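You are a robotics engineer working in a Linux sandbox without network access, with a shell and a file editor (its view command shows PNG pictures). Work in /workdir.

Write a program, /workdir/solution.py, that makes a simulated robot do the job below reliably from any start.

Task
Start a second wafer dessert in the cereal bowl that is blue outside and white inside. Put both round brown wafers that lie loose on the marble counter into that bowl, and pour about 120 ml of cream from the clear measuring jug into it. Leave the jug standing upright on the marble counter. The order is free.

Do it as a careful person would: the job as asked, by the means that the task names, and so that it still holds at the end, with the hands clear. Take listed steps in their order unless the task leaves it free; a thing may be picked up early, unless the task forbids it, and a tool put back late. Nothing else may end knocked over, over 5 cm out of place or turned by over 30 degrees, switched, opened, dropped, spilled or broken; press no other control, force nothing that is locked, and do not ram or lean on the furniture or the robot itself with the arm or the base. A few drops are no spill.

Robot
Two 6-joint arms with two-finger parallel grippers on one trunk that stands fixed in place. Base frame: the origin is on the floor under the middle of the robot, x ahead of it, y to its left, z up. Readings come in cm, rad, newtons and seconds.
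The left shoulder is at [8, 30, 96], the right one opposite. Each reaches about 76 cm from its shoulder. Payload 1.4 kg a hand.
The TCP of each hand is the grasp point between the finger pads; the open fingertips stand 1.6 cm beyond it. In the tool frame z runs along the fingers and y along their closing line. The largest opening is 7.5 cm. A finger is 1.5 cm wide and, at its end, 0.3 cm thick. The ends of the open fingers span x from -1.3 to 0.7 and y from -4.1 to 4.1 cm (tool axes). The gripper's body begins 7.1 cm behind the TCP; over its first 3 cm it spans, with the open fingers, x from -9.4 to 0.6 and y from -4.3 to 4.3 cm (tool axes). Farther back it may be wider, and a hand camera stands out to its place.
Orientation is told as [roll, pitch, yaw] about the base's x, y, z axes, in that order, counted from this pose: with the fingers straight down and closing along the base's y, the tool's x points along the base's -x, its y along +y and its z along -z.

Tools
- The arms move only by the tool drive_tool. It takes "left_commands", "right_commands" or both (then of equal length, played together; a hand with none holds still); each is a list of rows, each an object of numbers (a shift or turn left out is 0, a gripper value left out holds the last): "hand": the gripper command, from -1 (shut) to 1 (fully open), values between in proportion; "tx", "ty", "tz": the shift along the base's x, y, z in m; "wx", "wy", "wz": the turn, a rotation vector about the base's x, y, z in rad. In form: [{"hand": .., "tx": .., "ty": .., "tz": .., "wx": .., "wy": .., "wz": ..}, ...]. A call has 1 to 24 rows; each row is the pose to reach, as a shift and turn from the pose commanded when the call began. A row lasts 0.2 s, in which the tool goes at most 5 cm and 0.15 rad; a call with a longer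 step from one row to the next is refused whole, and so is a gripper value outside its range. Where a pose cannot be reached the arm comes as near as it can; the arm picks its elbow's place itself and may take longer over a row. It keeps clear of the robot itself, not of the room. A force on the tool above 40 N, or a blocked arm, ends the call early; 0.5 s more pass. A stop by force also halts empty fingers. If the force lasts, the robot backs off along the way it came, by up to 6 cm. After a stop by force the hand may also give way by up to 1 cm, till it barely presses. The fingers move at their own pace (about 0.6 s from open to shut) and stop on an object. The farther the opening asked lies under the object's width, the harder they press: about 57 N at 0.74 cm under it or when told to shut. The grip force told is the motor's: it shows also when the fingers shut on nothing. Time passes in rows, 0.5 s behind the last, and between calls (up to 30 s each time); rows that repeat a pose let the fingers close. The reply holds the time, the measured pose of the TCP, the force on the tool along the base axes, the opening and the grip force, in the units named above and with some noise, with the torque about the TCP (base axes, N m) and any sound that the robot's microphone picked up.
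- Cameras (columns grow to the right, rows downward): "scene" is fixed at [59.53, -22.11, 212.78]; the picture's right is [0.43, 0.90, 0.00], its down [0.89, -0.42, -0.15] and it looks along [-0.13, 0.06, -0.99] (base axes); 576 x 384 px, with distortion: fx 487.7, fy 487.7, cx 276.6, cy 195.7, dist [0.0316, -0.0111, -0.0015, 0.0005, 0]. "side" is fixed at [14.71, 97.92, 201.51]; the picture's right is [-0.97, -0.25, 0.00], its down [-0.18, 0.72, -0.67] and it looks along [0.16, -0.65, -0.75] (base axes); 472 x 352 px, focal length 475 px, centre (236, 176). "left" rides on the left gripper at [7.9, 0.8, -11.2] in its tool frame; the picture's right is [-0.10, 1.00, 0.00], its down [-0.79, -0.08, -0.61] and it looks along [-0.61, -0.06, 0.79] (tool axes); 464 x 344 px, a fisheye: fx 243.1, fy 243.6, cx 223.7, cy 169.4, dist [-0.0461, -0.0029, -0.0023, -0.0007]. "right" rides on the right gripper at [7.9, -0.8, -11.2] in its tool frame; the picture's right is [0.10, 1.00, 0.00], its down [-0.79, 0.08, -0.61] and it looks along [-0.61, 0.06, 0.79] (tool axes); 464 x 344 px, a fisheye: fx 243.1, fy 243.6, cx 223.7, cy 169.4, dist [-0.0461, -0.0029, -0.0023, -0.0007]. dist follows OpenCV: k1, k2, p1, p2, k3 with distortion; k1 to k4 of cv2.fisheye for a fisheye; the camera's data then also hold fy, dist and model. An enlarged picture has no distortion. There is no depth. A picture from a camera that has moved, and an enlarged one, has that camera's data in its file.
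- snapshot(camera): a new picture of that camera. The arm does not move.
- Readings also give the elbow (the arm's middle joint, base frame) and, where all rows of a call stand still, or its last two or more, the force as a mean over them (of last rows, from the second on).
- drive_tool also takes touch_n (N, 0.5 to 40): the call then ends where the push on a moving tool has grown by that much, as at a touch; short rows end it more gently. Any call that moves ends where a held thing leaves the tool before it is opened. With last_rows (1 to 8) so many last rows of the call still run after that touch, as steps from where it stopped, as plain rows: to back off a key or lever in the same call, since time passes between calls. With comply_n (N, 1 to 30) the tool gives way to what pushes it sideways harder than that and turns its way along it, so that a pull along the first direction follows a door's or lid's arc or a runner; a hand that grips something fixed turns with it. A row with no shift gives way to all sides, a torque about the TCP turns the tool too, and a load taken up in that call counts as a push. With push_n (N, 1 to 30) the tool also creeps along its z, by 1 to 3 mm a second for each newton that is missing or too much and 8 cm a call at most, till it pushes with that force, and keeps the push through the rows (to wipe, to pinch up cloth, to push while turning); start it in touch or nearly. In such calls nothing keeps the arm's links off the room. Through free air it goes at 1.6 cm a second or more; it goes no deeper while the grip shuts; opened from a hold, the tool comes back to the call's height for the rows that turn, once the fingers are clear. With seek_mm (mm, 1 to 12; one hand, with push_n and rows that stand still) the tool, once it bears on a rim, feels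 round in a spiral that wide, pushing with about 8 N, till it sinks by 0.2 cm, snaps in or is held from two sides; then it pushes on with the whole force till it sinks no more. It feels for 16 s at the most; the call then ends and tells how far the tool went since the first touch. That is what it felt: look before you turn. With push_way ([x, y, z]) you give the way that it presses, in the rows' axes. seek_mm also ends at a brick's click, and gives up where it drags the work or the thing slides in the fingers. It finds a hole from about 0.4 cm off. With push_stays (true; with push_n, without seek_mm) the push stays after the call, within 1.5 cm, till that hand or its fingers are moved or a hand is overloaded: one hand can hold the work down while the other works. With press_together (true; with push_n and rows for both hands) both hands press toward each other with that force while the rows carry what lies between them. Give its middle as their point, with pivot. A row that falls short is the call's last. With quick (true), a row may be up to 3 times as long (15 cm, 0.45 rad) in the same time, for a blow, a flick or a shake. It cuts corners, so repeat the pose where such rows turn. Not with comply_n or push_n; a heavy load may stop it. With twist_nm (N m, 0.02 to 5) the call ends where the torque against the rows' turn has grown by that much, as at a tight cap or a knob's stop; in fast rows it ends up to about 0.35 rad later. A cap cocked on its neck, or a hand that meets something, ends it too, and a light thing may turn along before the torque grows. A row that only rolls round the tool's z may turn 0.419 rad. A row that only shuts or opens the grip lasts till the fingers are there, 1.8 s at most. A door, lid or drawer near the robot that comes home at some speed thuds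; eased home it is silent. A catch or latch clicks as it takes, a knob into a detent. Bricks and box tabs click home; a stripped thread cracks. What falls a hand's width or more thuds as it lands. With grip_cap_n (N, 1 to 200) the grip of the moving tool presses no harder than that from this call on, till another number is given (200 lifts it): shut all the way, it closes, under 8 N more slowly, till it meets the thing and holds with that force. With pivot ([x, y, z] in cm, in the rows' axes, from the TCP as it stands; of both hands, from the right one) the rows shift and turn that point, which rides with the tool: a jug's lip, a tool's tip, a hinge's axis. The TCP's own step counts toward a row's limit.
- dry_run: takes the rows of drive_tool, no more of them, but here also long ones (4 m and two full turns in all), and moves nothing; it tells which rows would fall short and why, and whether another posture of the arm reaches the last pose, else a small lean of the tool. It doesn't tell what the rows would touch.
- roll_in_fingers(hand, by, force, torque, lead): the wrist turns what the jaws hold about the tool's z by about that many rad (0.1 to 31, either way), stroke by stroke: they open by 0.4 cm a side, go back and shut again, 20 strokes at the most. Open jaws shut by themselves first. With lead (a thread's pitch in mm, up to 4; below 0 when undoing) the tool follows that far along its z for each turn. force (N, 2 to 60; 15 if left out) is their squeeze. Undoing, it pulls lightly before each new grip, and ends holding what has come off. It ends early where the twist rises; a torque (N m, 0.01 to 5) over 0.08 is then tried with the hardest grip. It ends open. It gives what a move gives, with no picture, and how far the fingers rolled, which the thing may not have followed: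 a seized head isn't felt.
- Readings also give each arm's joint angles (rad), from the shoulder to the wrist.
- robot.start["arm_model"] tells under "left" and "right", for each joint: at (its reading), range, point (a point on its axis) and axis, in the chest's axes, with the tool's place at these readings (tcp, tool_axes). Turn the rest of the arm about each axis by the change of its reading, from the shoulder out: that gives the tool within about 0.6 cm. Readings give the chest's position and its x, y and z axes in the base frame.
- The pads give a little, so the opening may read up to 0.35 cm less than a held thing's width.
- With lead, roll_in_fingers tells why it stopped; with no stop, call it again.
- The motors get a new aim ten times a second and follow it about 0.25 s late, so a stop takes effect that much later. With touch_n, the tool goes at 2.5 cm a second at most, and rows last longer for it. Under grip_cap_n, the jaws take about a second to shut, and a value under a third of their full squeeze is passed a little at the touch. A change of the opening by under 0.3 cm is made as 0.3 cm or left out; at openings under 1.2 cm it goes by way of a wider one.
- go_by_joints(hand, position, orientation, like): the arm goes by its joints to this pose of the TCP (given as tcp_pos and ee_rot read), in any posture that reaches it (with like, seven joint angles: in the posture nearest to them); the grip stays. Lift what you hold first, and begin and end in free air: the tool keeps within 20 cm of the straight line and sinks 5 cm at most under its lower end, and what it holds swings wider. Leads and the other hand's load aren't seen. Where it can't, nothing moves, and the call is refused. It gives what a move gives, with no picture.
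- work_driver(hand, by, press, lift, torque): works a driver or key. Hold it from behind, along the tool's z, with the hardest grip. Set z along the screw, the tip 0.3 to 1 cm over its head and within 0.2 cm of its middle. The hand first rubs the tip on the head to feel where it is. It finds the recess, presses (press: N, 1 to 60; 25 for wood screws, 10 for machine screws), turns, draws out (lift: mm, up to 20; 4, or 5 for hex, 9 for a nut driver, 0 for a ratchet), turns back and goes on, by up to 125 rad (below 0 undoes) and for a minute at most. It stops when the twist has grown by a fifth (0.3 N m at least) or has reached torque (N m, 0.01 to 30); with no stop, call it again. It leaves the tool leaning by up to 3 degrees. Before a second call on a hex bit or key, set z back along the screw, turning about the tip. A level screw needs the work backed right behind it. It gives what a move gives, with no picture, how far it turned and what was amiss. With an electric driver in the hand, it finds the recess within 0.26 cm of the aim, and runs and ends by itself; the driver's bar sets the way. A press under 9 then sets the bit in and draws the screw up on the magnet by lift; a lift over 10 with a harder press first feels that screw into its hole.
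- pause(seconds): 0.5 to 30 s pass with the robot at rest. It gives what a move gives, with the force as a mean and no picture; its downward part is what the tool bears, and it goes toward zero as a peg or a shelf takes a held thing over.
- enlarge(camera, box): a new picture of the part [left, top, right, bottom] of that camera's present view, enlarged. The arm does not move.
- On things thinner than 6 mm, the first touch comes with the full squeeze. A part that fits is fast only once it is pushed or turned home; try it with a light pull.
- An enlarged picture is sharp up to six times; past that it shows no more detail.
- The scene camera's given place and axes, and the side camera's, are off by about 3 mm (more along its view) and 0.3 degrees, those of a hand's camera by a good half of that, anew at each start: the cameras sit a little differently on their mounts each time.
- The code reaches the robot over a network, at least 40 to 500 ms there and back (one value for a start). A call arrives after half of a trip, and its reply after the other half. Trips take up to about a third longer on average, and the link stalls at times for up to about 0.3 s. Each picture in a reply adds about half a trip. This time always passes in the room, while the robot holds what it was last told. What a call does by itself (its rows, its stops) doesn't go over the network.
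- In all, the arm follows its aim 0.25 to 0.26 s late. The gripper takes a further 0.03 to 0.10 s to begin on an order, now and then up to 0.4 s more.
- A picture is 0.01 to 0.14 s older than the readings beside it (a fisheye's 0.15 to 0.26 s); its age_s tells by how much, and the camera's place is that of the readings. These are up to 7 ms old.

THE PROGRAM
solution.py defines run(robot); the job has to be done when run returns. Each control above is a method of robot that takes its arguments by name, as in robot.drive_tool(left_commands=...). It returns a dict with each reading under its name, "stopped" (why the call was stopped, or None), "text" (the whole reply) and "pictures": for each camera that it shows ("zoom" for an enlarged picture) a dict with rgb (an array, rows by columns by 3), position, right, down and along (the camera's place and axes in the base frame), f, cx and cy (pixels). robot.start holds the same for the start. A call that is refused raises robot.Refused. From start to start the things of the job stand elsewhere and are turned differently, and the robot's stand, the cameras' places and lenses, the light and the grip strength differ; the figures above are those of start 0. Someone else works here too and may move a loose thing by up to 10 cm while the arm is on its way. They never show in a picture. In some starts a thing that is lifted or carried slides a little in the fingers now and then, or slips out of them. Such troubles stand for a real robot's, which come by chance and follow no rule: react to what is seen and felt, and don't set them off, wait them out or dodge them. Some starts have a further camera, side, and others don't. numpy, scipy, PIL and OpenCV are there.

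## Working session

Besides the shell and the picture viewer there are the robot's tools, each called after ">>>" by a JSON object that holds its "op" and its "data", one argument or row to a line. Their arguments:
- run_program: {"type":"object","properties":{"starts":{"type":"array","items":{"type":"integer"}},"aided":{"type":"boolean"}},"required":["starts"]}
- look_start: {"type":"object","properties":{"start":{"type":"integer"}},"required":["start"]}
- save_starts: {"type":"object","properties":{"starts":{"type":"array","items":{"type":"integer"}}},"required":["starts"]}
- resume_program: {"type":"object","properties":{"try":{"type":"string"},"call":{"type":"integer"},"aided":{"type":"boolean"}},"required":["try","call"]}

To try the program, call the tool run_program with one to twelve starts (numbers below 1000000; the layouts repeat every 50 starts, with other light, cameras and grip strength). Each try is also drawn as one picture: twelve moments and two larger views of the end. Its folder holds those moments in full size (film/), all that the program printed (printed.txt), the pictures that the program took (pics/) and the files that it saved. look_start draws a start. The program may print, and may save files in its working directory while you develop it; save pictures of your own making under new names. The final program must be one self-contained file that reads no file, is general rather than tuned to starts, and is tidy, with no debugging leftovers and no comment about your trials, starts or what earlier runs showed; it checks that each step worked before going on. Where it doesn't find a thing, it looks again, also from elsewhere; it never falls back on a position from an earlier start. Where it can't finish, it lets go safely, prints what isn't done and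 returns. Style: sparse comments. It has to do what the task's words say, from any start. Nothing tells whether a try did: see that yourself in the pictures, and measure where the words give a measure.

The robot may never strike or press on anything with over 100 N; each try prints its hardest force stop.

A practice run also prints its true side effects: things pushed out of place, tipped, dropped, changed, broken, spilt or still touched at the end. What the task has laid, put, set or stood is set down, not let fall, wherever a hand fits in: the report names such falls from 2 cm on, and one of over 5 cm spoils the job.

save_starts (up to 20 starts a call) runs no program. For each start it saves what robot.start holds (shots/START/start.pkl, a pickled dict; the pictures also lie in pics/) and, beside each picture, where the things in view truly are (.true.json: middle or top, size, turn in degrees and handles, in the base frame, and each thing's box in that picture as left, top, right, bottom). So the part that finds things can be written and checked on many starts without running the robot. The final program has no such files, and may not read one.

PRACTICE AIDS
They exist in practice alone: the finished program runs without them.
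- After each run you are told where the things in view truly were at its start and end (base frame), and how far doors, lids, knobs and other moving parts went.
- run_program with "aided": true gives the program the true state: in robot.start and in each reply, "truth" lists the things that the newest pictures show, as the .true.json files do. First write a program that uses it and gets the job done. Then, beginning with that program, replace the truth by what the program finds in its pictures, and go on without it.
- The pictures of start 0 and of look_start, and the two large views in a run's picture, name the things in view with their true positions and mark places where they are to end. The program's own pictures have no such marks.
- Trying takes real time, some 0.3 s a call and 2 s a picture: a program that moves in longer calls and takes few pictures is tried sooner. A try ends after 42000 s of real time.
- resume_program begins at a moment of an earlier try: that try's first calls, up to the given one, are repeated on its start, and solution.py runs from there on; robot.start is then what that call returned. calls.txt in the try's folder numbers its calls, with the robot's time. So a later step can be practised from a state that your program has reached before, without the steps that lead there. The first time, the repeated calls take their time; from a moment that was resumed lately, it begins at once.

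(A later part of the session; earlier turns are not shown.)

```bash
cd /workdir && cat src/f_jug.py src/h_job.py
```

```text
RIM_OPENING = 4.5
RIM_GRIP = 25
BAR_OPENING = 3.6
CARRY_HEIGHT = 3.5
JUG_LOWER = JUG_BODY[(JUG_BODY[:, 2] < 11) & (JUG_BODY[:, 0] < 6)]


def by_handle(pitch):
    """The hand in the jug's frame, with the handle's bar between its fingertips."""
    y, z = (np.interp(pitch, rad([62, 70, 77]), part) for part in ([-0.8, -0.4, -0.1], [7.3, 7.4, 8.0]))
    return Pose([JUG_BAR, y, z], aim(np.pi / 2, pitch))


def before_handle(hand):
    """Far enough back and up for the hand's camera to look down on the cream."""
    back = backed(hand, 7.0)
    return back.moved((11.0 - back(HAND_CAMERA)[2]) * UP)


def by_rim(a, way, pitch):
    """The hand in the jug's frame, with the wall between its fingertips."""
    return Pose(ring(5.8, JUG_RIM - 0.4, a), aim(a + way * np.pi / 2, pitch))


def over_jug(hand):
    return backed(hand, 5).moved(4 * UP)


def pouring(bowl, azimuth, tilt):
    """The jug's pose at this tilt, low and clear of the counter and of the bowl."""
    short = np.interp(tilt, rad([0, 32]), [9.5, 2.8])
    past_rim = BOWL_RIM + 0.4 + (7.45 - short + 0.85 / np.cos(tilt)) / np.tan(tilt + 0.066)
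    past_counter = CARRY_HEIGHT + JUG_RIM * np.cos(tilt) - 2.1 * np.sin(tilt)
    R = tipped(azimuth, tilt)
    return Pose(bowl - short * heading(azimuth) + max(past_rim, past_counter, BOWL_RIM + 2.8) * UP - R @ JUG_LIP, R)


def round_bowl(bowl, a, b):
    """Upright poses from a to b that keep their distance from the bowl."""
    swing, by = wrap(bearing(b.p - bowl) - bearing(a.p - bowl)), wrap(b.yaw - a.yaw)
    poses = []
    for share in np.linspace(0, 1, 2 + int(max(norm(b.p - a.p) / 1.5, abs(by) / 0.06))):
        p = bowl + heading(bearing(a.p - bowl) + swing * share) * (gap(a.p, bowl) * (1 - share) + gap(b.p, bowl) * share)
        poses.append(Pose([*p[:2], a.p[2] + (b.p[2] - a.p[2]) * share], about_z(a.yaw + by * share)))
    return poses


def plan_pour(scene):
    """The arm, grasp and spout azimuth for the pour, and how the jug has to stand for that grasp."""
    bowl, plans = scene.bowl(BOWL_BODY), []
    room = min(2, apart(scene.jug(JUG_BODY), bowl) - 0.1)
    azimuths = rad(np.arange(20, 116, 5))
    stands = [scene.jug.moved([0, shift, 0], rad(by) * UP) for shift in (0, 4, 8, -4) for by in range(-180, 180, 10)]
    stands = [jug for jug in stands if np.sin(jug.yaw) < 0.3 and apart(jug(JUG_BODY), bowl) > room]
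    effort = np.array([1.5 * (shift + by > 0.01) + 0.15 * shift + 0.4 * by for shift, by in map(scene.jug.off, stands)])
    for arm in scene.arms:
        for pitch in rad([62, 70, 77]):
            hand = by_handle(pitch)
            paths = [[pouring(scene.bowl.p, azimuth, rad(tilt)) * hand for tilt in (0, 25, 45, 60, 78)] for azimuth in azimuths]
            pours = scene.merits(arm, paths, 1.0, bowl) - 0.5 * np.abs(azimuths - rad(85))
            paths = [[jug * hand, jug * backed(hand, 4), jug * before_handle(hand), (jug * hand).moved(4 * UP)] for jug in stands]
            picks = scene.merits(arm, paths, BAR_OPENING, bowl) - effort
            plans.append((pours.max() + picks.max() - pitch, arm, hand, azimuths[pours.argmax()], stands[picks.argmax()]))
    note("pour plans", [(p[0], p[1].side, np.degrees(p[3]), np.degrees(p[4].yaw), p[4].p[1] - scene.jug.p[1]) for p in plans])
    merit, *plan = max(plans, key=lambda plan: plan[0])
    if merit == -np.inf:
        raise Trouble("no hand can pour from the jug into the bowl")
    return plan


def plan_swivel(scene, goal):
    """The arm, its pinch on the jug's rim, and the jug's poses while it is turned toward goal."""
    bowl, short, plans = scene.bowl(BOWL_BODY), wrap(goal.yaw - scene.jug.yaw), []
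    room = min(1.5, apart(scene.jug(JUG_BODY), bowl) - 0.1)
    hands = [by_rim(rad(side * a), way, rad(pitch)) for a in range(45, 136, 15) for side in (1, -1)
             for way in (1, -1) for pitch in range(15, 61, 9)]
    for by in (short, short - np.copysign(2 * np.pi, short)):
        shares = np.linspace(0, 1, 2 + int(abs(by) / rad(15)))
        jugs = [scene.jug.moved((goal.p - scene.jug.p) * share, UP * by * share) for share in shares]
        if min(apart(jug(JUG_BODY), bowl) for jug in jugs) < room:
            continue
        paths = [[jug * hand, jug * over_jug(hand)] for hand in hands for jug in jugs]
        # Other things stand on the counter's far side, so the hand keeps to the near one.
        depth = hand_at([path[0] for path in paths], RIM_OPENING)[0][..., 0].max(1) - scene.jug.p[0]
        for arm in scene.arms:
            merits = scene.merits(arm, paths, RIM_OPENING, bowl) - np.where(depth > 10, np.inf, 0.1 * np.maximum(depth - 4, 0))
            merits = np.minimum.accumulate(merits.reshape(len(hands), -1), axis=1)
            merits = (merits + 5 * shares - abs(by) + 1.5 * (shares == 1))[:, 1:]
            i, j = np.unravel_index(merits.argmax(), merits.shape)
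            plans.append((merits[i, j], arm, hands[i], jugs[:j + 2]))
    note("strokes", [(p[0], p[1].side, p[2].p, np.degrees(np.arccos(-p[2].R[2, 2])), np.degrees(p[3][-1].yaw)) for p in plans])
    if all(plan[0] == -np.inf for plan in plans):
        raise Trouble("the jug can't be turned")
    return max(plans, key=lambda plan: plan[0])[1:]


def swivel(scene, goal):
    """Turns the jug on the counter by its rim, so that its handle can be taken."""
    arm, hand, jugs = plan_swivel(scene, goal)
    jug = scene.jug
    arm.travel(jug * over_jug(hand), scene.things(), RIM_OPENING)
    for hover, near, search in ((over_jug(hand), 0.8, 3.0), (hand.moved(3.2 * UP), 0.4, 1.2)):
        arm.settle(jug * hover, near)
        jug, shares, _ = scene.sight(arm, jug_top, jug, FROM_HAND, search)
        if np.mean(shares) < 0.45:
            raise Trouble("the jug isn't where it was seen")
    try:
        for height in (2.4, 1.0, 0):
            arm.settle(jug * hand.moved(height * UP), 0.35, tries=2)
        slack = arm.lead
        arm.grip(0, grip_cap_n=RIM_GRIP)
        note("rim", arm.width, arm.read("finger_force"))
        held = scene.jug.inverse() * arm.pose
        way = [pose for a, b in zip(jugs, jugs[1:]) for pose in line(a * held, b * held, 0.7, 0.07)]
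        for i in range(0, len(way), 6):
            if not 0.1 < arm.width < 1.5:
                raise Trouble("the jug's rim isn't held")
            reached = arm.follow(way[i:i + 6])
            note("stroke", arm.pose.p - way[i:i + 6][-1].p, np.degrees(turn_of(arm.pose.R @ way[i:i + 6][-1].R.T)), arm.width, arm.lead)
            scene.jug = arm.pose * held.inverse()
            if not reached:
                break
        arm.command(line(arm.aimed, arm.pose.moved(*slack), 0.5, 0.04))
    finally:
        arm.grip(RIM_OPENING)
        arm.glide(arm.pose.moved(3.5 * UP), over_jug(arm.pose), step=1.2)


class Job:
    def __init__(self, robot):
        self.scene = Scene(Rig(robot))
        self.laid, self.pour = 0, None
        self.wafer_tries, self.pour_tries = 8, 10

    @property
    def poured(self):
        """The middle one of what was metered, what the jug has lost and what the bowl shows."""
        return np.nanmedian([self.pour.metered, self.pour.by_level, self.scene.cream]) if self.pour else 0.0

    def raise_hands(self):
        for arm in self.scene.arms:
            clear = arm.pose.moved([-3, 0, 0])
            arm.glide(clear, clear.moved(max(0, COUNTER + 10 - clear.p[2]) * UP), step=3.0)

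    def step(self):
        """Does the next thing that is due. Tells whether there was one."""
        scene = self.scene
        scene.survey(wafers_due=self.laid < 2 and self.wafer_tries > 0)
        note("state", self.laid, self.poured, [self.pour.metered, self.pour.by_level, scene.cream] if self.pour else "")
        if self.wafer_tries > 0 and scene.wafers and (self.laid < 2 or scene.wafers_in_bowl < 1.6):
            self.wafer_tries -= 1
            WaferMove(scene, scene.wafers[self.wafer_tries % len(scene.wafers) - 1]).run()
            self.laid += 1
        elif self.pour_tries > 0 and self.poured < PORTION - 13:
            if self.wafer_tries > 0:
                self.laid = max(self.laid, round(scene.wafers_in_bowl))
            self.wafer_tries, self.pour_tries = 0, self.pour_tries - 1
            arm, hand, azimuth, stand = plan_pour(scene)
            if max(stand.off(scene.jug)) > 0.01:
                swivel(scene, stand)
            else:
                self.pour = Pour(scene, arm, hand, azimuth, self.poured)
                self.pour.run()
        else:
            return False
        return True

    def work(self):
        self.raise_hands()
        last, repeats = None, 0
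        while repeats < 5:
            try:
                if not self.step():
                    break
            except Trouble as trouble:
                print(f"A step failed: {trouble}.")
                last, repeats = str(trouble), repeats + 1 if str(trouble) == last else 0
        self.report(jug_seen=repeats < 5)

    def report(self, jug_seen):
        if self.laid < 2:
            print(f"Not done: only {self.laid} of the two wafers got into the bowl.")
        if abs(self.poured - PORTION) > 20:
            print(f"Not done: the bowl holds about {self.poured:.0f} ml of cream.")
        if not jug_seen:
            print("Not confirmed: that the jug stands upright on the counter.")


def run(robot):
    Job(robot).work()
```

```bash
cd /workdir && cat src/g_pour.py
```

```text
PORTION = 120
LOAD_SAG = np.array([0, -0.06, 0])
ONSET = rad(4)


class Pour:
    """Takes the jug by its handle, pours from it and stands it back.

    The soft wrist leans more than it reads. That sag, about the jug's heading, is taken from the cream's surface.
    """

    def __init__(self, scene, arm, hand, azimuth, poured):
        self.scene, self.rig, self.arm, self.hand, self.azimuth = scene, scene.rig, arm, hand, azimuth
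        self.before = self.metered = self.by_level = poured
        self.grip, self.sag, self.bowl_shows = hand.inverse(), np.zeros(3), True
        self.stand = self.offset = self.slack = self.volume = None

    @staticmethod
    def frame(jug):
        return about_z(bearing(jug.R[:, 1]) - np.pi / 2)

    @property
    def jug(self):
        tool = self.arm.pose
        return tool.moved(rotation=self.frame(tool * self.grip) @ self.sag) * self.grip

    @property
    def bowl(self):
        return self.scene.bowl.p + self.offset

    def tool(self, jug):
        return (jug * self.grip.inverse()).moved(rotation=-self.frame(jug) @ self.sag)

    def level(self, up, gain=1.0):
        """Corrects the sag by the true upward way in the jug's frame."""
        self.sag = self.sag + gain * np.cross(self.jug.R @ up, UP) @ self.frame(self.jug)

    def held(self):
        return 0.6 < self.arm.width < 1.5

    def check_hold(self, goal):
        if not self.held():
            raise Trouble("the jug has slipped out")
        if np.any(np.array(self.arm.pose.off(goal)) > (4.0, 0.2)):
            raise Trouble("the jug doesn't follow its way")

    def go(self, jugs, swing=0.04):
        for i in range(0, len(jugs), 4):
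            stops = [self.tool(jug) for jug in jugs[i:i + 4]]
            self.arm.glide(*stops, step=1.0, swing=swing)
            note("go", self.arm.pose.p - stops[-1].p, np.degrees(turn_of(self.arm.pose.R @ stops[-1].R.T)), self.arm.width, self.arm.lead)
            self.check_hold(stops[-1])

    def sight(self, expected, search):
        jug, shares, view = self.scene.sight(self.arm, jug_from_aside, expected, [2, 2, 2, 0.07, 0.07, 0.06], search)
        if np.mean(shares[:3]) < 0.4:
            raise Trouble("the jug isn't where it was seen")
        return jug, view

    def take(self):
        arm, hand = self.arm, self.hand
        arm.settle(self.scene.jug * before_handle(hand), 0.9)
        jug, view = self.sight(self.scene.jug, 3.0)
        self.volume, sure = standing_volume(view, jug)
        note("U0", self.volume, sure)
        if sure < 0.08:
            raise Trouble("the cream in the jug doesn't show")
        arm.settle(jug * backed(hand, 4.2), 0.3)
        jug, _ = self.sight(jug, 1.0)
        for back in (3.0, 1.5, 0):
            arm.settle(jug * backed(hand, back), 0.35, tries=2, step=0.7)
            note("approach", back, jug.inverse()(arm.pose.p) - backed(hand, back).p)
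        self.grip = arm.pose.inverse() * self.sight(jug, 1.0)[0]
        self.level(UP)
        self.stand, self.slack = self.jug, (arm.lead, self.sag)
        self.offset = self.stand.p - self.scene.jug.p
        arm.grip(0, grip_cap_n=200)
        note("bar", arm.width, arm.read("finger_force"), "offset", self.offset, "sag", np.degrees(self.sag))
        if not self.held() or not self.check_grip() or norm(self.grip.inverse().p - hand.p) > 1.5:
            raise Trouble("the jug's handle isn't held well")

    def check_grip(self):
        """Measures how the jug sits in the fingers. Gives the view, or None if the jug doesn't show well."""
        jug = self.arm.pose * self.grip
        view = self.rig.close_look(self.arm.side, jug(JUG_LOWER), 1)
        for search in (0.8, 2.5):
            found, shares = fit(view, jug_in_hand, jug, [1, 1, 1, 0.06, 0.06, 0.06], search)
            note("grip", (found.inverse() * self.arm.pose).p, np.degrees(turn_of(found.R.T @ jug.R)), np.array(shares))
            if np.mean(shares[:3]) > 0.5:
                self.grip = self.arm.pose.inverse() * found
                return view

    def check_bowl(self):
        before = self.scene.bowl
        self.scene.find_bowl()
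        if gap(before.p, self.scene.bowl.p) > 1.5:
            raise Trouble("the bowl has been moved")

    def lift(self):
        self.sag = self.sag + LOAD_SAG
        goal = self.stand.moved(CARRY_HEIGHT * UP)
        for _ in range(8):
            self.go([self.jug.toward(goal, 0.8)])
            if self.jug.p[2] > goal.p[2] - 1.0:
                return
        raise Trouble("the jug doesn't come off the counter")

    def read_jug(self, volume, span, lean, gain):
        """What the tilted jug holds, by the hand camera."""
        view = self.check_grip()
        if not view:
            return np.nan
        up, volume, sure = gauge(view, self.arm.pose * self.grip, self.jug.R[2], volume, span, lean)
        note("J", np.degrees(self.jug.lean), np.degrees(np.arccos(up[2])), np.degrees(up[1]), volume, sure)
        if sure < 0.08:
            return np.nan
        self.level(up, gain)
        return volume

    def read_bowl(self):
        """What the bowl holds, by the scene camera, as long as the arm doesn't hide it."""
        if not self.bowl_shows:
            return np.nan
        view = self.rig.close_look("scene", self.scene.bowl.p + 4 * UP, 8.5)
        bowl, share = fit_bowl(view, self.scene.bowl.p)
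        if share < 0.3 or gap(bowl.p, self.scene.bowl.p) > 1.5:
            self.bowl_shows = False
            self.check_bowl()
            return np.nan
        level, sure = bowl_level(view, bowl)
        note("B", level, sure, share, bowl.p)
        return content(BOWL_INSIDE, level + 0.1) * (level > 1.05) if sure > 0.09 else np.nan

    def tilt_by(self, step):
        tilt = self.jug.lean
        if step > rad(2):
            return self.go([pouring(self.bowl, self.azimuth, tilt + share * step) for share in np.linspace(0, 1, 5)[1:]])
        now, then = (self.tool(pouring(self.bowl, self.azimuth, a)) for a in (tilt, tilt + step))
        start = self.arm.pose.toward(now, 0.7)
        self.arm.follow(line(start, then, 0.3, 0.012), start)
        self.check_hold(then)

    def meter(self):
        """Tilts the jug by small steps till the portion is in the bowl."""
        brim = brimming_tilt(self.volume)
        limit = brimming_tilt(self.volume + self.before - PORTION) + ONSET + rad(5)
        self.go([pouring(self.bowl, self.azimuth, tilt) for tilt in np.linspace(0, brim - rad(9), 17)[1:]])
        self.read_jug(self.volume - 12, 0.2, 0.1, 1.0)
        dry, history, rate = [], [], 0.0
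        for _ in range(70):
            wanted = np.interp(PORTION - self.metered, [15, 60], [3.5, 7.0])
            self.tilt_by(max(0.5 * (brim + rad(1) - self.jug.lean), rad(np.clip(0.085 * (2 * wanted - rate), 0, 0.9))))
            left = self.read_jug(self.volume - 12 + self.before - self.metered, 0.6, 0.03, 0.3)
            if left > 0 and self.jug.lean < brim + rad(1.5):
                dry.append(left)
            by_jug = self.before + 0.88 * (np.median(dry or [self.volume - 12]) - left)
            up = tipped(0, self.jug.lean - ONSET)[2]
            by_tilt = self.before + max(0, self.volume - cream_volume(up, JUG_LIP @ up))
            # The first of these that the others bear out counts.
            guesses = [self.read_bowl(), by_jug, by_tilt]
            middle = np.nanmedian(guesses)
            history.append((self.rig.state["clock"], next((v for v in guesses if abs(v - middle) < 28), middle)))
            if len(history) > 3:
                times, amounts = np.transpose(history[-4:])
                rate, self.metered = np.polyfit(times - times[-1], amounts, 1)
                rate, self.by_level = np.clip(rate, 0, 15), np.nan
            note("P", np.degrees(self.jug.lean), "B", guesses[0], "J", by_jug, "T", by_tilt, "=", self.metered, "rate", rate, "lip", self.jug(JUG_LIP) - self.bowl, "sag", np.degrees(self.sag))
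            if self.metered + 0.7 * rate > PORTION or self.jug.lean > limit:
                break

    def right_jug(self):
        if self.jug.lean > 0.2:
            self.go([pouring(self.bowl, self.azimuth, tilt) for tilt in np.arange(0, self.jug.lean - 0.05, 0.07)[::-1]], 0.075)

    def carry_back(self):
        ahead, aside, _ = self.stand.p - self.bowl
        clear = np.sqrt(max(14.0 ** 2 - ahead ** 2, aside ** 2))
        goal = self.stand.moved([0, np.copysign(clear, aside) - aside, CARRY_HEIGHT])
        self.check_grip()
        self.go(round_bowl(self.bowl, self.jug.moved((goal.p - self.jug.p)[2] * UP), goal))

    def lower(self):
        self.check_grip()
        place = Pose([*self.jug.p[:2], self.stand.p[2]], self.frame(self.jug))
        self.go([place.moved(1.5 * UP)])
        lead, self.sag = self.slack
        goal = self.tool(place)
        self.arm.command(line(self.arm.aimed, goal.moved(*lead), 0.5, 0.02))
        for _ in range(3):
            note("down", self.arm.pose.p - goal.p, np.degrees(turn_of(self.arm.pose.R @ goal.R.T)))
            if self.arm.pose.p[2] > goal.p[2] + 0.3:
                self.arm.glide(goal, step=0.4, swing=0.02)

    def put_back(self):
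        for stage in (self.right_jug, self.carry_back, self.lower):
            for _ in range(3):
                try:
                    if self.held():
                        stage()
                    break
                except Trouble as trouble:
                    print(f"While the jug is put back, {trouble}.")

    def let_go(self):
        jug = self.arm.pose * self.grip
        self.arm.grip(BAR_OPENING)
        self.arm.glide(backed(self.arm.pose, 4), jug * before_handle(self.hand), step=1.0)
        return jug

    def run(self):
        self.arm.travel(self.scene.jug * before_handle(self.hand), self.scene.things(), BAR_OPENING)
        lifted = False
        try:
            self.take()
            self.check_bowl()
            lifted = True
            self.lift()
            self.check_grip()
            self.go(round_bowl(self.bowl, self.stand.moved(CARRY_HEIGHT * UP), pouring(self.bowl, self.azimuth, 0)))
            self.check_grip()
            self.check_bowl()
            self.meter()
        finally:
            if lifted:
                self.put_back()
            jug = self.let_go()
        jug, view = self.sight(jug, 2.0)
        volume, sure = standing_volume(view, jug)
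        note("U1", volume, sure, "POURED", self.volume - volume)
        if sure > 0.08:
            self.by_level = self.before + self.volume - volume
```

```bash
cd /workdir && cat src/a_geom.py src/d_scene.py src/e_wafer.py
```

```text
"""Puts the two loose wafers into the cereal bowl and pours 120 ml of cream over them."""
import cv2
import numpy as np
from scipy import ndimage
from scipy.spatial import cKDTree
from scipy.spatial.transform import Rotation

# Lengths are in cm, volumes in ml, angles in rad.
COUNTER = 90.0
UP = np.array([0.0, 0.0, 1.0])
rad = np.radians
norm = np.linalg.norm


class Trouble(Exception):
    pass


def turn(v):
    return cv2.Rodrigues(np.asarray(v, float))[0]


def turn_of(R):
    return Rotation.from_matrix(R).as_rotvec()


def about_z(a):
    return turn([0, 0, a])


def heading(a):
    return np.array([np.cos(a), np.sin(a), 0.0])


def bearing(v):
    return np.arctan2(v[1], v[0])


def wrap(a):
    return (a + np.pi) % (2 * np.pi) - np.pi


def unit(v):
    return v / (norm(v, axis=-1, keepdims=True) + 1e-12)


def gap(a, b):
    return norm(np.asarray(a)[..., :2] - np.asarray(b)[..., :2], axis=-1)


def ring(r, z, a):
    return np.stack(np.broadcast_arrays(r * np.cos(a), r * np.sin(a), z), -1)


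class Pose:
    def __init__(self, p=(0, 0, 0), R=np.eye(3)):
        self.p, self.R = np.array(p, float), np.array(R, float)

    def __call__(self, points):
        return np.asarray(points, float) @ self.R.T + self.p

    def __mul__(self, other):
        return Pose(self(other.p), self.R @ other.R)

    def inverse(self):
        return Pose(-self.R.T @ self.p, self.R.T)

    def moved(self, shift=(0, 0, 0), rotation=(0, 0, 0)):
        return Pose(self.p + shift, turn(rotation) @ self.R)

    def off(self, other):
        return norm(other.p - self.p), norm(turn_of(other.R @ self.R.T))

    def toward(self, other, share):
        return self.moved((other.p - self.p) * share, turn_of(other.R @ self.R.T) * share)

    @property
    def yaw(self):
        return bearing(self.R[:, 0])

    @property
    def lean(self):
        return np.arccos(np.clip(self.R[2, 2], -1, 1))


class View:
    """A picture with its camera."""

    def __init__(self, picture):
        self.rgb = np.asarray(picture["rgb"], np.float32)
        self.size = np.array(self.rgb.shape[1::-1])
        self.eye = np.array(picture["position"], float)
        self.axes = np.array([picture["right"], picture["down"], picture["along"]], float)
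        self.f = np.array([picture["f"], picture.get("fy", picture["f"])], float)
        self.centre = np.array([picture["cx"], picture["cy"]], float)
        self.dist = picture.get("dist")
        self.fisheye = picture.get("model") == "fisheye"
        self.layers = {}

    def _bend(self, xy):
        if self.dist is None:
            return xy
        k, r2 = self.dist, (xy ** 2).sum(-1, keepdims=True)
        if self.fisheye:
            r = np.sqrt(r2) + 1e-9
            t = np.arctan(r)
            return xy * t * (1 + k[0] * t ** 2 + k[1] * t ** 4 + k[2] * t ** 6 + k[3] * t ** 8) / r
        r2 = np.minimum(r2, 2.0)
        cross = 2 * xy[..., :1] * xy[..., 1:] * np.array([k[2], k[3]])
        return xy * (1 + k[0] * r2 + k[1] * r2 ** 2 + k[4] * r2 ** 3) + cross + (r2 + 2 * xy ** 2) * np.array([k[3], k[2]])

    def project(self, points):
        d = (np.asarray(points, float) - self.eye) @ self.axes.T
        return self._bend(d[..., :2] / np.maximum(d[..., 2:], 1e-3)) * self.f + self.centre

    def rays(self, pixels):
        bent = (np.asarray(pixels, float) - self.centre) / self.f
        xy = bent.copy()
        for _ in range(0 if self.dist is None else 25):
            xy += (bent - self._bend(xy)) * (1 + (xy ** 2).sum(-1, keepdims=True) * self.fisheye) ** 0.7
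        return unit(np.concatenate([xy, np.ones_like(xy[..., :1])], -1) @ self.axes)

    def on_level(self, pixels, z):
        d = self.rays(pixels)
        return self.eye + d * (z - self.eye[2]) / d[..., 2:]

    def shows(self, pixels, margin=2):
        return ((pixels >= margin) & (pixels < self.size - 1 - margin)).all(-1)

    def scale(self, point):
        """Pixels per cm about point."""
        across = np.cross(unit(point - self.eye), self.axes[:2])
        return norm(self.project(point + 0.1 * unit(across)) - self.project(point), axis=1).mean() / 0.1

    def layer(self, name, blur=0.8):
        if (name, blur) not in self.layers:
            r, g, b = np.log(cv2.GaussianBlur(self.rgb, (0, 0), 0.6) + 20).transpose(2, 0, 1)
            image = {"blue": b - r, "red": r - g - np.maximum(g - b, 0), "light": (r + g + b) / 3,
                     "colour": np.dstack([r, g, b])}[name]
            self.layers[name, blur] = cv2.GaussianBlur(image, (0, 0), blur)
        return self.layers[name, blur]


def sample(image, pixels):
    grid = pixels.reshape(-1, pixels.shape[-2], 2).astype(np.float32)
    values = cv2.remap(image, grid[..., 0], grid[..., 1], cv2.INTER_LINEAR, borderMode=cv2.BORDER_REPLICATE)
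    return values.reshape(pixels.shape[:-1] + image.shape[2:])


class Edge:
    """Points of a thing's outline, with what the picture shows across it."""

    def __init__(self, points, along, outward, layer, kind, full, width=0.0):
        self.points, self.along, self.outward = points, along, outward
        self.layer, self.kind, self.full, self.width = layer, kind, full, width

    def in_view(self, view, pose):
        pixels = view.project(pose(self.points))
        t = unit(view.project(pose(self.points + 0.05 * self.along)) - pixels)
        normals = np.stack([t[:, 1], -t[:, 0]], -1)
        out = view.project(pose(self.points + 0.05 * self.outward)) - pixels
        return pixels, normals * np.sign((normals * out).sum(-1, keepdims=True) + 1e-12)

    def response(self, view, pixels, normals, step):
        """From 0 to about 1: how much each pixel looks like this edge."""
        image = view.layer(self.layer, round(3 * step) / 5)
        inner, outer = sample(image, pixels - step * normals), sample(image, pixels + step * normals)
        if self.kind == "change":
            value = norm(outer - inner, axis=-1)
        elif self.kind in ("rise", "fall"):
            value = (outer - inner) * (1 if self.kind == "rise" else -1)
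        else:
            inner, outer = sample(image, pixels - 2 * step * normals), sample(image, pixels + 2 * step * normals)
            middle = sample(image, pixels)
            ridge, valley = middle - np.maximum(inner, outer), np.minimum(inner, outer) - middle
            value = {"ridge": ridge, "valley": valley, "line": np.maximum(ridge, valley)}[self.kind]
        value = np.maximum(value, 0) * view.shows(pixels)
        return value / (value + self.full)


def likely_poses(view, outline, pose, span, swings):
    """Poses shifted across the line of sight, or swung about the eye, whose outlines lie well on the picture."""
    edges, score = outline(pose.inverse()(view.eye)), 0
    middle = pose(np.vstack([edge.points for edge in edges]).mean(0))
    scale = view.scale(middle)
    step = max(1.0, span * scale / 20)
    axis = np.arange(-span * scale, span * scale + 0.1, step)
    shifts = np.stack(np.meshgrid(axis, axis), -1)
    for edge in edges:
        pixels, normals = edge.in_view(view, pose)
        response = edge.response(view, pixels + shifts[:, :, None], normals, max(step, edge.width * scale))
        score = score + response.sum(-1) / max(len(pixels), 1)
    top = score == ndimage.maximum_filter(score, 5)
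    rays, sight = view.rays(view.project(middle) + shifts[top][np.argsort(-score[top])[:3]]), middle - view.eye
    return [Pose(view.eye + ray * norm(sight), turn(swing * np.cross(unit(sight), ray))) * pose.moved(-middle)
            for ray in rays for swing in swings]


def fit(view, outline, prior, spread, search):
    """Finds a thing's outline near prior. Gives the pose and each edge's share of matched points."""
    deeper = 0.45 * min(search, spread[2]) * unit(prior.p - view.eye)
    ways, swings = ((-1, 0, 1), (0, 1)) if norm(deeper) > 0.5 else ((0,), (0,))
    starts = [prior] + [pose for way in ways for pose in likely_poses(view, outline, prior.moved(way * deeper), search, swings)]
    return max((refine(view, outline, prior, spread, start) for start in starts), key=lambda found: sum(found[1]))


def refine(view, outline, prior, spread, pose, spans=(0.6, 0.45, 0.45, 0.3, 0.2, 0.15)):
    spread = np.asarray(spread, float)
    scale = view.scale(pose(np.vstack([edge.points for edge in outline(pose.inverse()(view.eye))]).mean(0)))
    for span in spans:
        reach = max(3.0, span * scale)
        offsets = np.linspace(-reach, reach, 41)
        found = []
        for edge in outline(pose.inverse()(view.eye)):
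            pixels, normals = edge.in_view(view, pose)
            step = max(1.0, reach / 10, edge.width * scale)
            score = edge.response(view, pixels[:, None] + offsets[:, None] * normals[:, None], normals[:, None], step)
            score = ndimage.gaussian_filter1d(score, 1.0, axis=1) * (1 - 0.3 * (offsets / reach) ** 2)
            at = offsets[score.argmax(1)]
            found.append((edge.points, pixels + at[:, None] * normals, normals, score.max(1)))
        points, targets, normals, strength = (np.concatenate(part) for part in zip(*found))

        def misses(p):
            return ((view.project(p(points)) - targets) * normals).sum(-1)

        noise = max(0.8, reach / 4)
        for _ in range(4):
            miss = misses(pose)
            slope = np.stack([(misses(pose.moved(d[:3], d[3:])) - miss) / 1e-3 for d in np.eye(6) * 1e-3], -1)
            weight = strength ** 2 / (1 + (miss / noise) ** 2) ** 2 / noise ** 2
            drift = np.r_[pose.p - prior.p, turn_of(pose.R @ prior.R.T)]
            d = np.linalg.solve(slope.T * weight @ slope + np.diag(spread ** -2.0),
                                -slope.T @ (weight * miss) - drift / spread ** 2)
            pose = pose.moved(d[:3], d[3:])
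    good = (np.abs(misses(pose)) < max(1.5, 0.1 * scale)) & (strength > 0.3)
    return pose, [part.mean() if len(part) else 0.0 for part in np.split(good, np.cumsum([len(f[0]) for f in found])[:-1])]


def circle(r, z, angles, *look):
    return Edge(ring(r, z, angles), ring(1, 0, angles + np.pi / 2), ring(1, 0, angles), *look)


def flanks(radii, heights, eye, *look):
    """The silhouette of a round body seen from eye."""
    slope = np.gradient(radii, heights)
    facing = (radii + slope * (eye[2] - heights)) / norm(eye[:2])
    seen = np.abs(facing) < 1
    a = bearing(eye) + np.r_[np.arccos(facing[seen]), -np.arccos(facing[seen])]
    r, z, s = (np.tile(v[seen], 2) for v in (radii, heights, slope))
    points, outward = ring(r, z, a), unit(ring(1, -s, a))
    return Edge(points, unit(np.cross(outward, points - eye)), outward, *look)


def apart(points, others):
    return cKDTree(others).query(points)[0].min()


class Scene:
    """Where the things stand, and the hands' ways among them."""

    def __init__(self, rig):
        self.rig, self.arms = rig, list(rig.arms.values())
        self.bowl = self.jug = None
        self.wafers, self.brown, self.cream = [], np.zeros((0, 3)), np.nan

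    def things(self):
        bodies = ((self.bowl, BOWL_BODY), (self.jug, JUG_BODY))
        return np.vstack([np.zeros((0, 3))] + [pose(body) for pose, body in bodies if pose])

    def merits(self, arm, paths, opening, things=None):
        """How well each path suits the arm, by its slack in the joints and its room."""
        poses = [pose for path in paths for pose in path]
        slack = arm.chain.solve(poses)[1].reshape(len(paths), -1).min(1)
        room = clearance(poses, opening, self.things() if things is None else things).reshape(len(paths), -1).min(1)
        return np.where((slack > 0.0) & (room > 0.3), 6 * np.minimum(slack, 0.28) + 1.5 * np.minimum(room, 2.0), -np.inf)

    def park(self, arm):
        goal = Pose([26, 42 * arm.sign, 110], aim(0.3 * arm.sign, rad(30)))
        if arm.pose.off(goal)[0] > 5:
            arm.travel(goal, self.things())

    def cameras(self):
        """The scene camera, then others, each brought to where it overlooks the counter."""
        yield from (name for name in ("scene", "side") if name in self.rig.seen)
        for arm in self.arms:
            arm.travel(Pose([40, 14 * arm.sign, 116], aim(0, rad(12))), self.things(), 7.5)
            yield arm.side
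            self.park(arm)

    def locate(self, camera, view, candidates, measure):
        for place in candidates(view):
            close = self.rig.close_look(camera, place + 8 * UP, 11)
            pose, share = measure(close, place)
            note("locate", camera, measure.__name__, pose.p, np.degrees(pose.yaw), share)
            if share > 0.4:
                return pose, close
        return None, None

    def find_bowl(self, camera="scene", view=None):
        bowl, close = self.locate(camera, view or self.rig.look(camera), bowl_candidates, fit_bowl)
        if bowl:
            self.bowl = Pose(bowl.p)
            self.brown, (level, sure) = brown_in_bowl(close, self.bowl), bowl_level(close, self.bowl)
            # Cream at rest climbs the wall a little.
            self.cream = content(BOWL_INSIDE, level - 0.26) if sure > 0.2 else np.nan
            note("calm", level, sure)
        return bool(bowl)

    @property
    def wafers_in_bowl(self):
        return len(self.brown) * 0.2 ** 2 / (np.pi * WAFER[1][0] ** 2)

    def survey(self, wafers_due):
        """Finds the bowl, the jug and, if any are due, loose wafers."""
        for arm in self.arms:
            self.park(arm)
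        has_bowl, jug, self.wafers = False, None, []
        for camera in self.cameras():
            view = self.rig.look(camera)
            has_bowl = has_bowl or self.find_bowl(camera, view)
            jug = jug or self.locate(camera, view, jug_candidates, fit_jug)[0]
            self.jug = jug or self.jug
            self.wafers = self.wafers or list(wafer_candidates(view))
            if has_bowl and jug:
                self.wafers = [place for place in self.wafers if gap(place, self.bowl.p) > 6.5]
                if self.wafers or not wafers_due or self.wafers_in_bowl > 1.6:
                    break
        for arm in self.arms:
            self.park(arm)
        note("survey", self.wafers, self.wafers_in_bowl)
        if not (has_bowl and jug):
            raise Trouble("the upright jug isn't found" if has_bowl else "the bowl isn't found")

    def sight(self, arm, outline, expected, spread, search):
        """A thing's pose among the arm's own readings, each edge's share that shows, and the hand camera's view."""
        eye = (arm.pose * self.rig.mounts[arm.side]).p
        points = np.vstack([edge.points for edge in outline(expected.inverse()(eye))])
        view = self.rig.close_look(arm.side, expected(points), search + 0.5)
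        pose, shares = fit(view, outline, expected, spread, search)
        note("sight", outline.__name__, pose.p, pose.p - expected.p, np.degrees(turn_of(pose.R @ expected.R.T)), np.array(shares))
        return pose, shares, view


FINGERTIP = np.array([0.6, 0, 1.6])
WAFER_OPENING = 4.8
RELEASE_OPENING = 3.8
WAFER_GRIP = 5


def pinch(point, azimuth, pitch):
    """The hand with the low corners of its fingertips at the two sides of a wafer on point."""
    R = aim(azimuth, pitch)
    return Pose(point - R @ FINGERTIP - min(0.35, 0.13 / np.tan(pitch)) * heading(azimuth), R)


def above(hand, height):
    back = backed(hand, 0.7 * height)
    return back.moved((height + hand.p[2] - back.p[2]) * UP)


def over_rim(hand):
    back = backed(hand, 4.0)
    return back.moved((BOWL_RIM + 3.2 - back.p[2]) * UP)


class WaferMove:
    """Lays one wafer into the bowl."""

    def __init__(self, scene, place):
        self.scene, self.wafer = scene, Pose(place)
        options = [(azimuth, pitch) for azimuth in rad(np.arange(-90, 91, 10)) for pitch in rad(np.r_[10:46:5, 48, 51])]
        paths = [[above(pinch(place, *option), height) for height in (0, 3, 6)] for option in options]
        plans = []
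        for arm in scene.arms:
            merits = scene.merits(arm, paths, WAFER_OPENING) - [4 * abs(pitch - 0.3) for _, pitch in options]
            azimuth, pitch = options[merits.argmax()]
            if merits.max() > -np.inf:
                merit, release = self.plan_release(arm, pitch)
                plans.append((merits.max() + merit, arm, azimuth, pitch, release))
        note("plan", [(p[0], p[1].side, *np.degrees(p[2:4])) for p in plans])
        if all(plan[0] == -np.inf for plan in plans):
            raise Trouble("no hand can take the wafer to the bowl")
        _, self.arm, self.azimuth, self.pitch, self.release = max(plans, key=lambda plan: plan[0])
        self.hand = pinch(np.zeros(3), self.azimuth, self.pitch)

    def plan_release(self, arm, held_pitch):
        """The merit and the pose, in the bowl's frame, of the best way to lay the wafer on a free spot."""
        hands, costs = [], []
        for azimuth in rad(np.arange(-90, 91, 15)):
            for ahead, aside in ((-1.6, 0), (1.0, -1.5), (1.0, 1.5), (2.4, 0)):
                spot = about_z(azimuth) @ [ahead, aside, BOWL_INSIDE[0][0]]
                taken = np.sum(gap(self.scene.brown, spot) < 1.4) > 10
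                for pitch in rad(np.arange(20, 71, 5)):
                    for drop in (0.4, 0.9, 1.4, 2.0, 3.0):
                        drop = max(drop, 0.8 * taken + 0.3, 1.4 * abs(np.sin(pitch - held_pitch)) + 0.2)
                        hands.append(pinch(spot + drop * UP, azimuth, pitch))
                        costs.append(1.5 * drop + 2 * (drop > 1.5) + taken)
        paths = [[self.scene.bowl * hand, self.scene.bowl * over_rim(hand)] for hand in hands]
        merits = self.scene.merits(arm, paths, RELEASE_OPENING) - costs
        return merits.max(), hands[merits.argmax()]

    def held(self):
        return 1.9 < self.arm.width < 3.3

    def sight(self, expected, spread, search):
        self.wafer, shares, _ = self.scene.sight(self.arm, wafer_outline, expected, spread, search)
        if np.mean(shares) < 0.4:
            raise Trouble("the wafer isn't where it was seen")

    def pick(self):
        arm, hand = self.arm, self.hand
        arm.travel(self.wafer * above(hand, 6), self.scene.things(), WAFER_OPENING)
        for height, near, search in ((6, 0.8, 3.0), (2, 0.25, 1.0)):
            arm.settle(self.wafer * above(hand, height), near)
            self.sight(self.wafer, FROM_HAND, search)
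        for _ in range(4):
            arm.settle((self.wafer * hand).moved(UP), 0.2)
            arm.glide((self.wafer * hand).moved(-0.6 * UP), step=0.4)
            self.sight(self.wafer, [2, 2, 0.3, 0.03, 0.03, 1e-3], 0.8)
            ahead, aside, up = ((self.wafer * hand).p - arm.pose.p) @ about_z(self.azimuth)
            note("miss", ahead, aside, up)
            if abs(ahead) < 0.2 and abs(aside) < 0.6 and up > -0.15:
                break
        arm.grip(0, grip_cap_n=WAFER_GRIP)
        note("shut", arm.width, arm.read("finger_force"))
        arm.glide(above(self.wafer * hand, 3), step=0.7)
        if not self.held():
            raise Trouble("the wafer isn't held")

    def reach_bowl(self):
        """Brings the wafer over the bowl. Gives the bowl as the hand sees it, or None."""
        bowl = self.scene.bowl
        self.arm.travel(bowl * over_rim(self.release), self.scene.things())
        for search in (3.5, 1.0):
            bowl, shares, _ = self.scene.sight(self.arm, bowl_from_aside, bowl, FROM_HAND, search)
            if np.mean(shares) < 0.55 or gap(bowl.p, self.scene.bowl.p) > 4:
                return None
            if search > 1:
                self.arm.settle(bowl * over_rim(self.release), 0.4)
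        return bowl

    def lay(self):
        arm = self.arm
        for _ in range(3):
            bowl = self.reach_bowl()
            if bowl:
                break
            arm.travel(self.wafer * above(self.hand, 10), self.scene.things())
            self.scene.find_bowl()
            merit, self.release = self.plan_release(arm, self.pitch)
            if merit == -np.inf:
                break
        if not bowl:
            raise Trouble("the bowl isn't where the hand can reach into it")
        goal = bowl * self.release
        arm.settle(goal.moved(1.8 * UP), 0.3, tries=2)
        arm.settle(goal, 0.3, tries=2, step=0.5)
        note("low", arm.pose.p - goal.p, arm.width, self.release(FINGERTIP), np.degrees(np.arccos(-goal.R[2, 2])))
        if not self.held():
            raise Trouble("the wafer has slipped out")
        arm.grip(RELEASE_OPENING)
        arm.glide(arm.pose.moved(2 * UP), bowl * over_rim(self.release), step=1.2)

    def lay_back(self):
        self.arm.travel(self.wafer * above(self.hand, 3), self.scene.things())
        self.arm.settle(self.wafer * self.hand, 0.4, step=0.5)

    def run(self):
        try:
            self.pick()
            self.lay()
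        except Trouble:
            if self.held():
                self.lay_back()
            self.arm.grip(WAFER_OPENING)
            self.arm.glide(above(self.arm.pose, 5))
            raise
```

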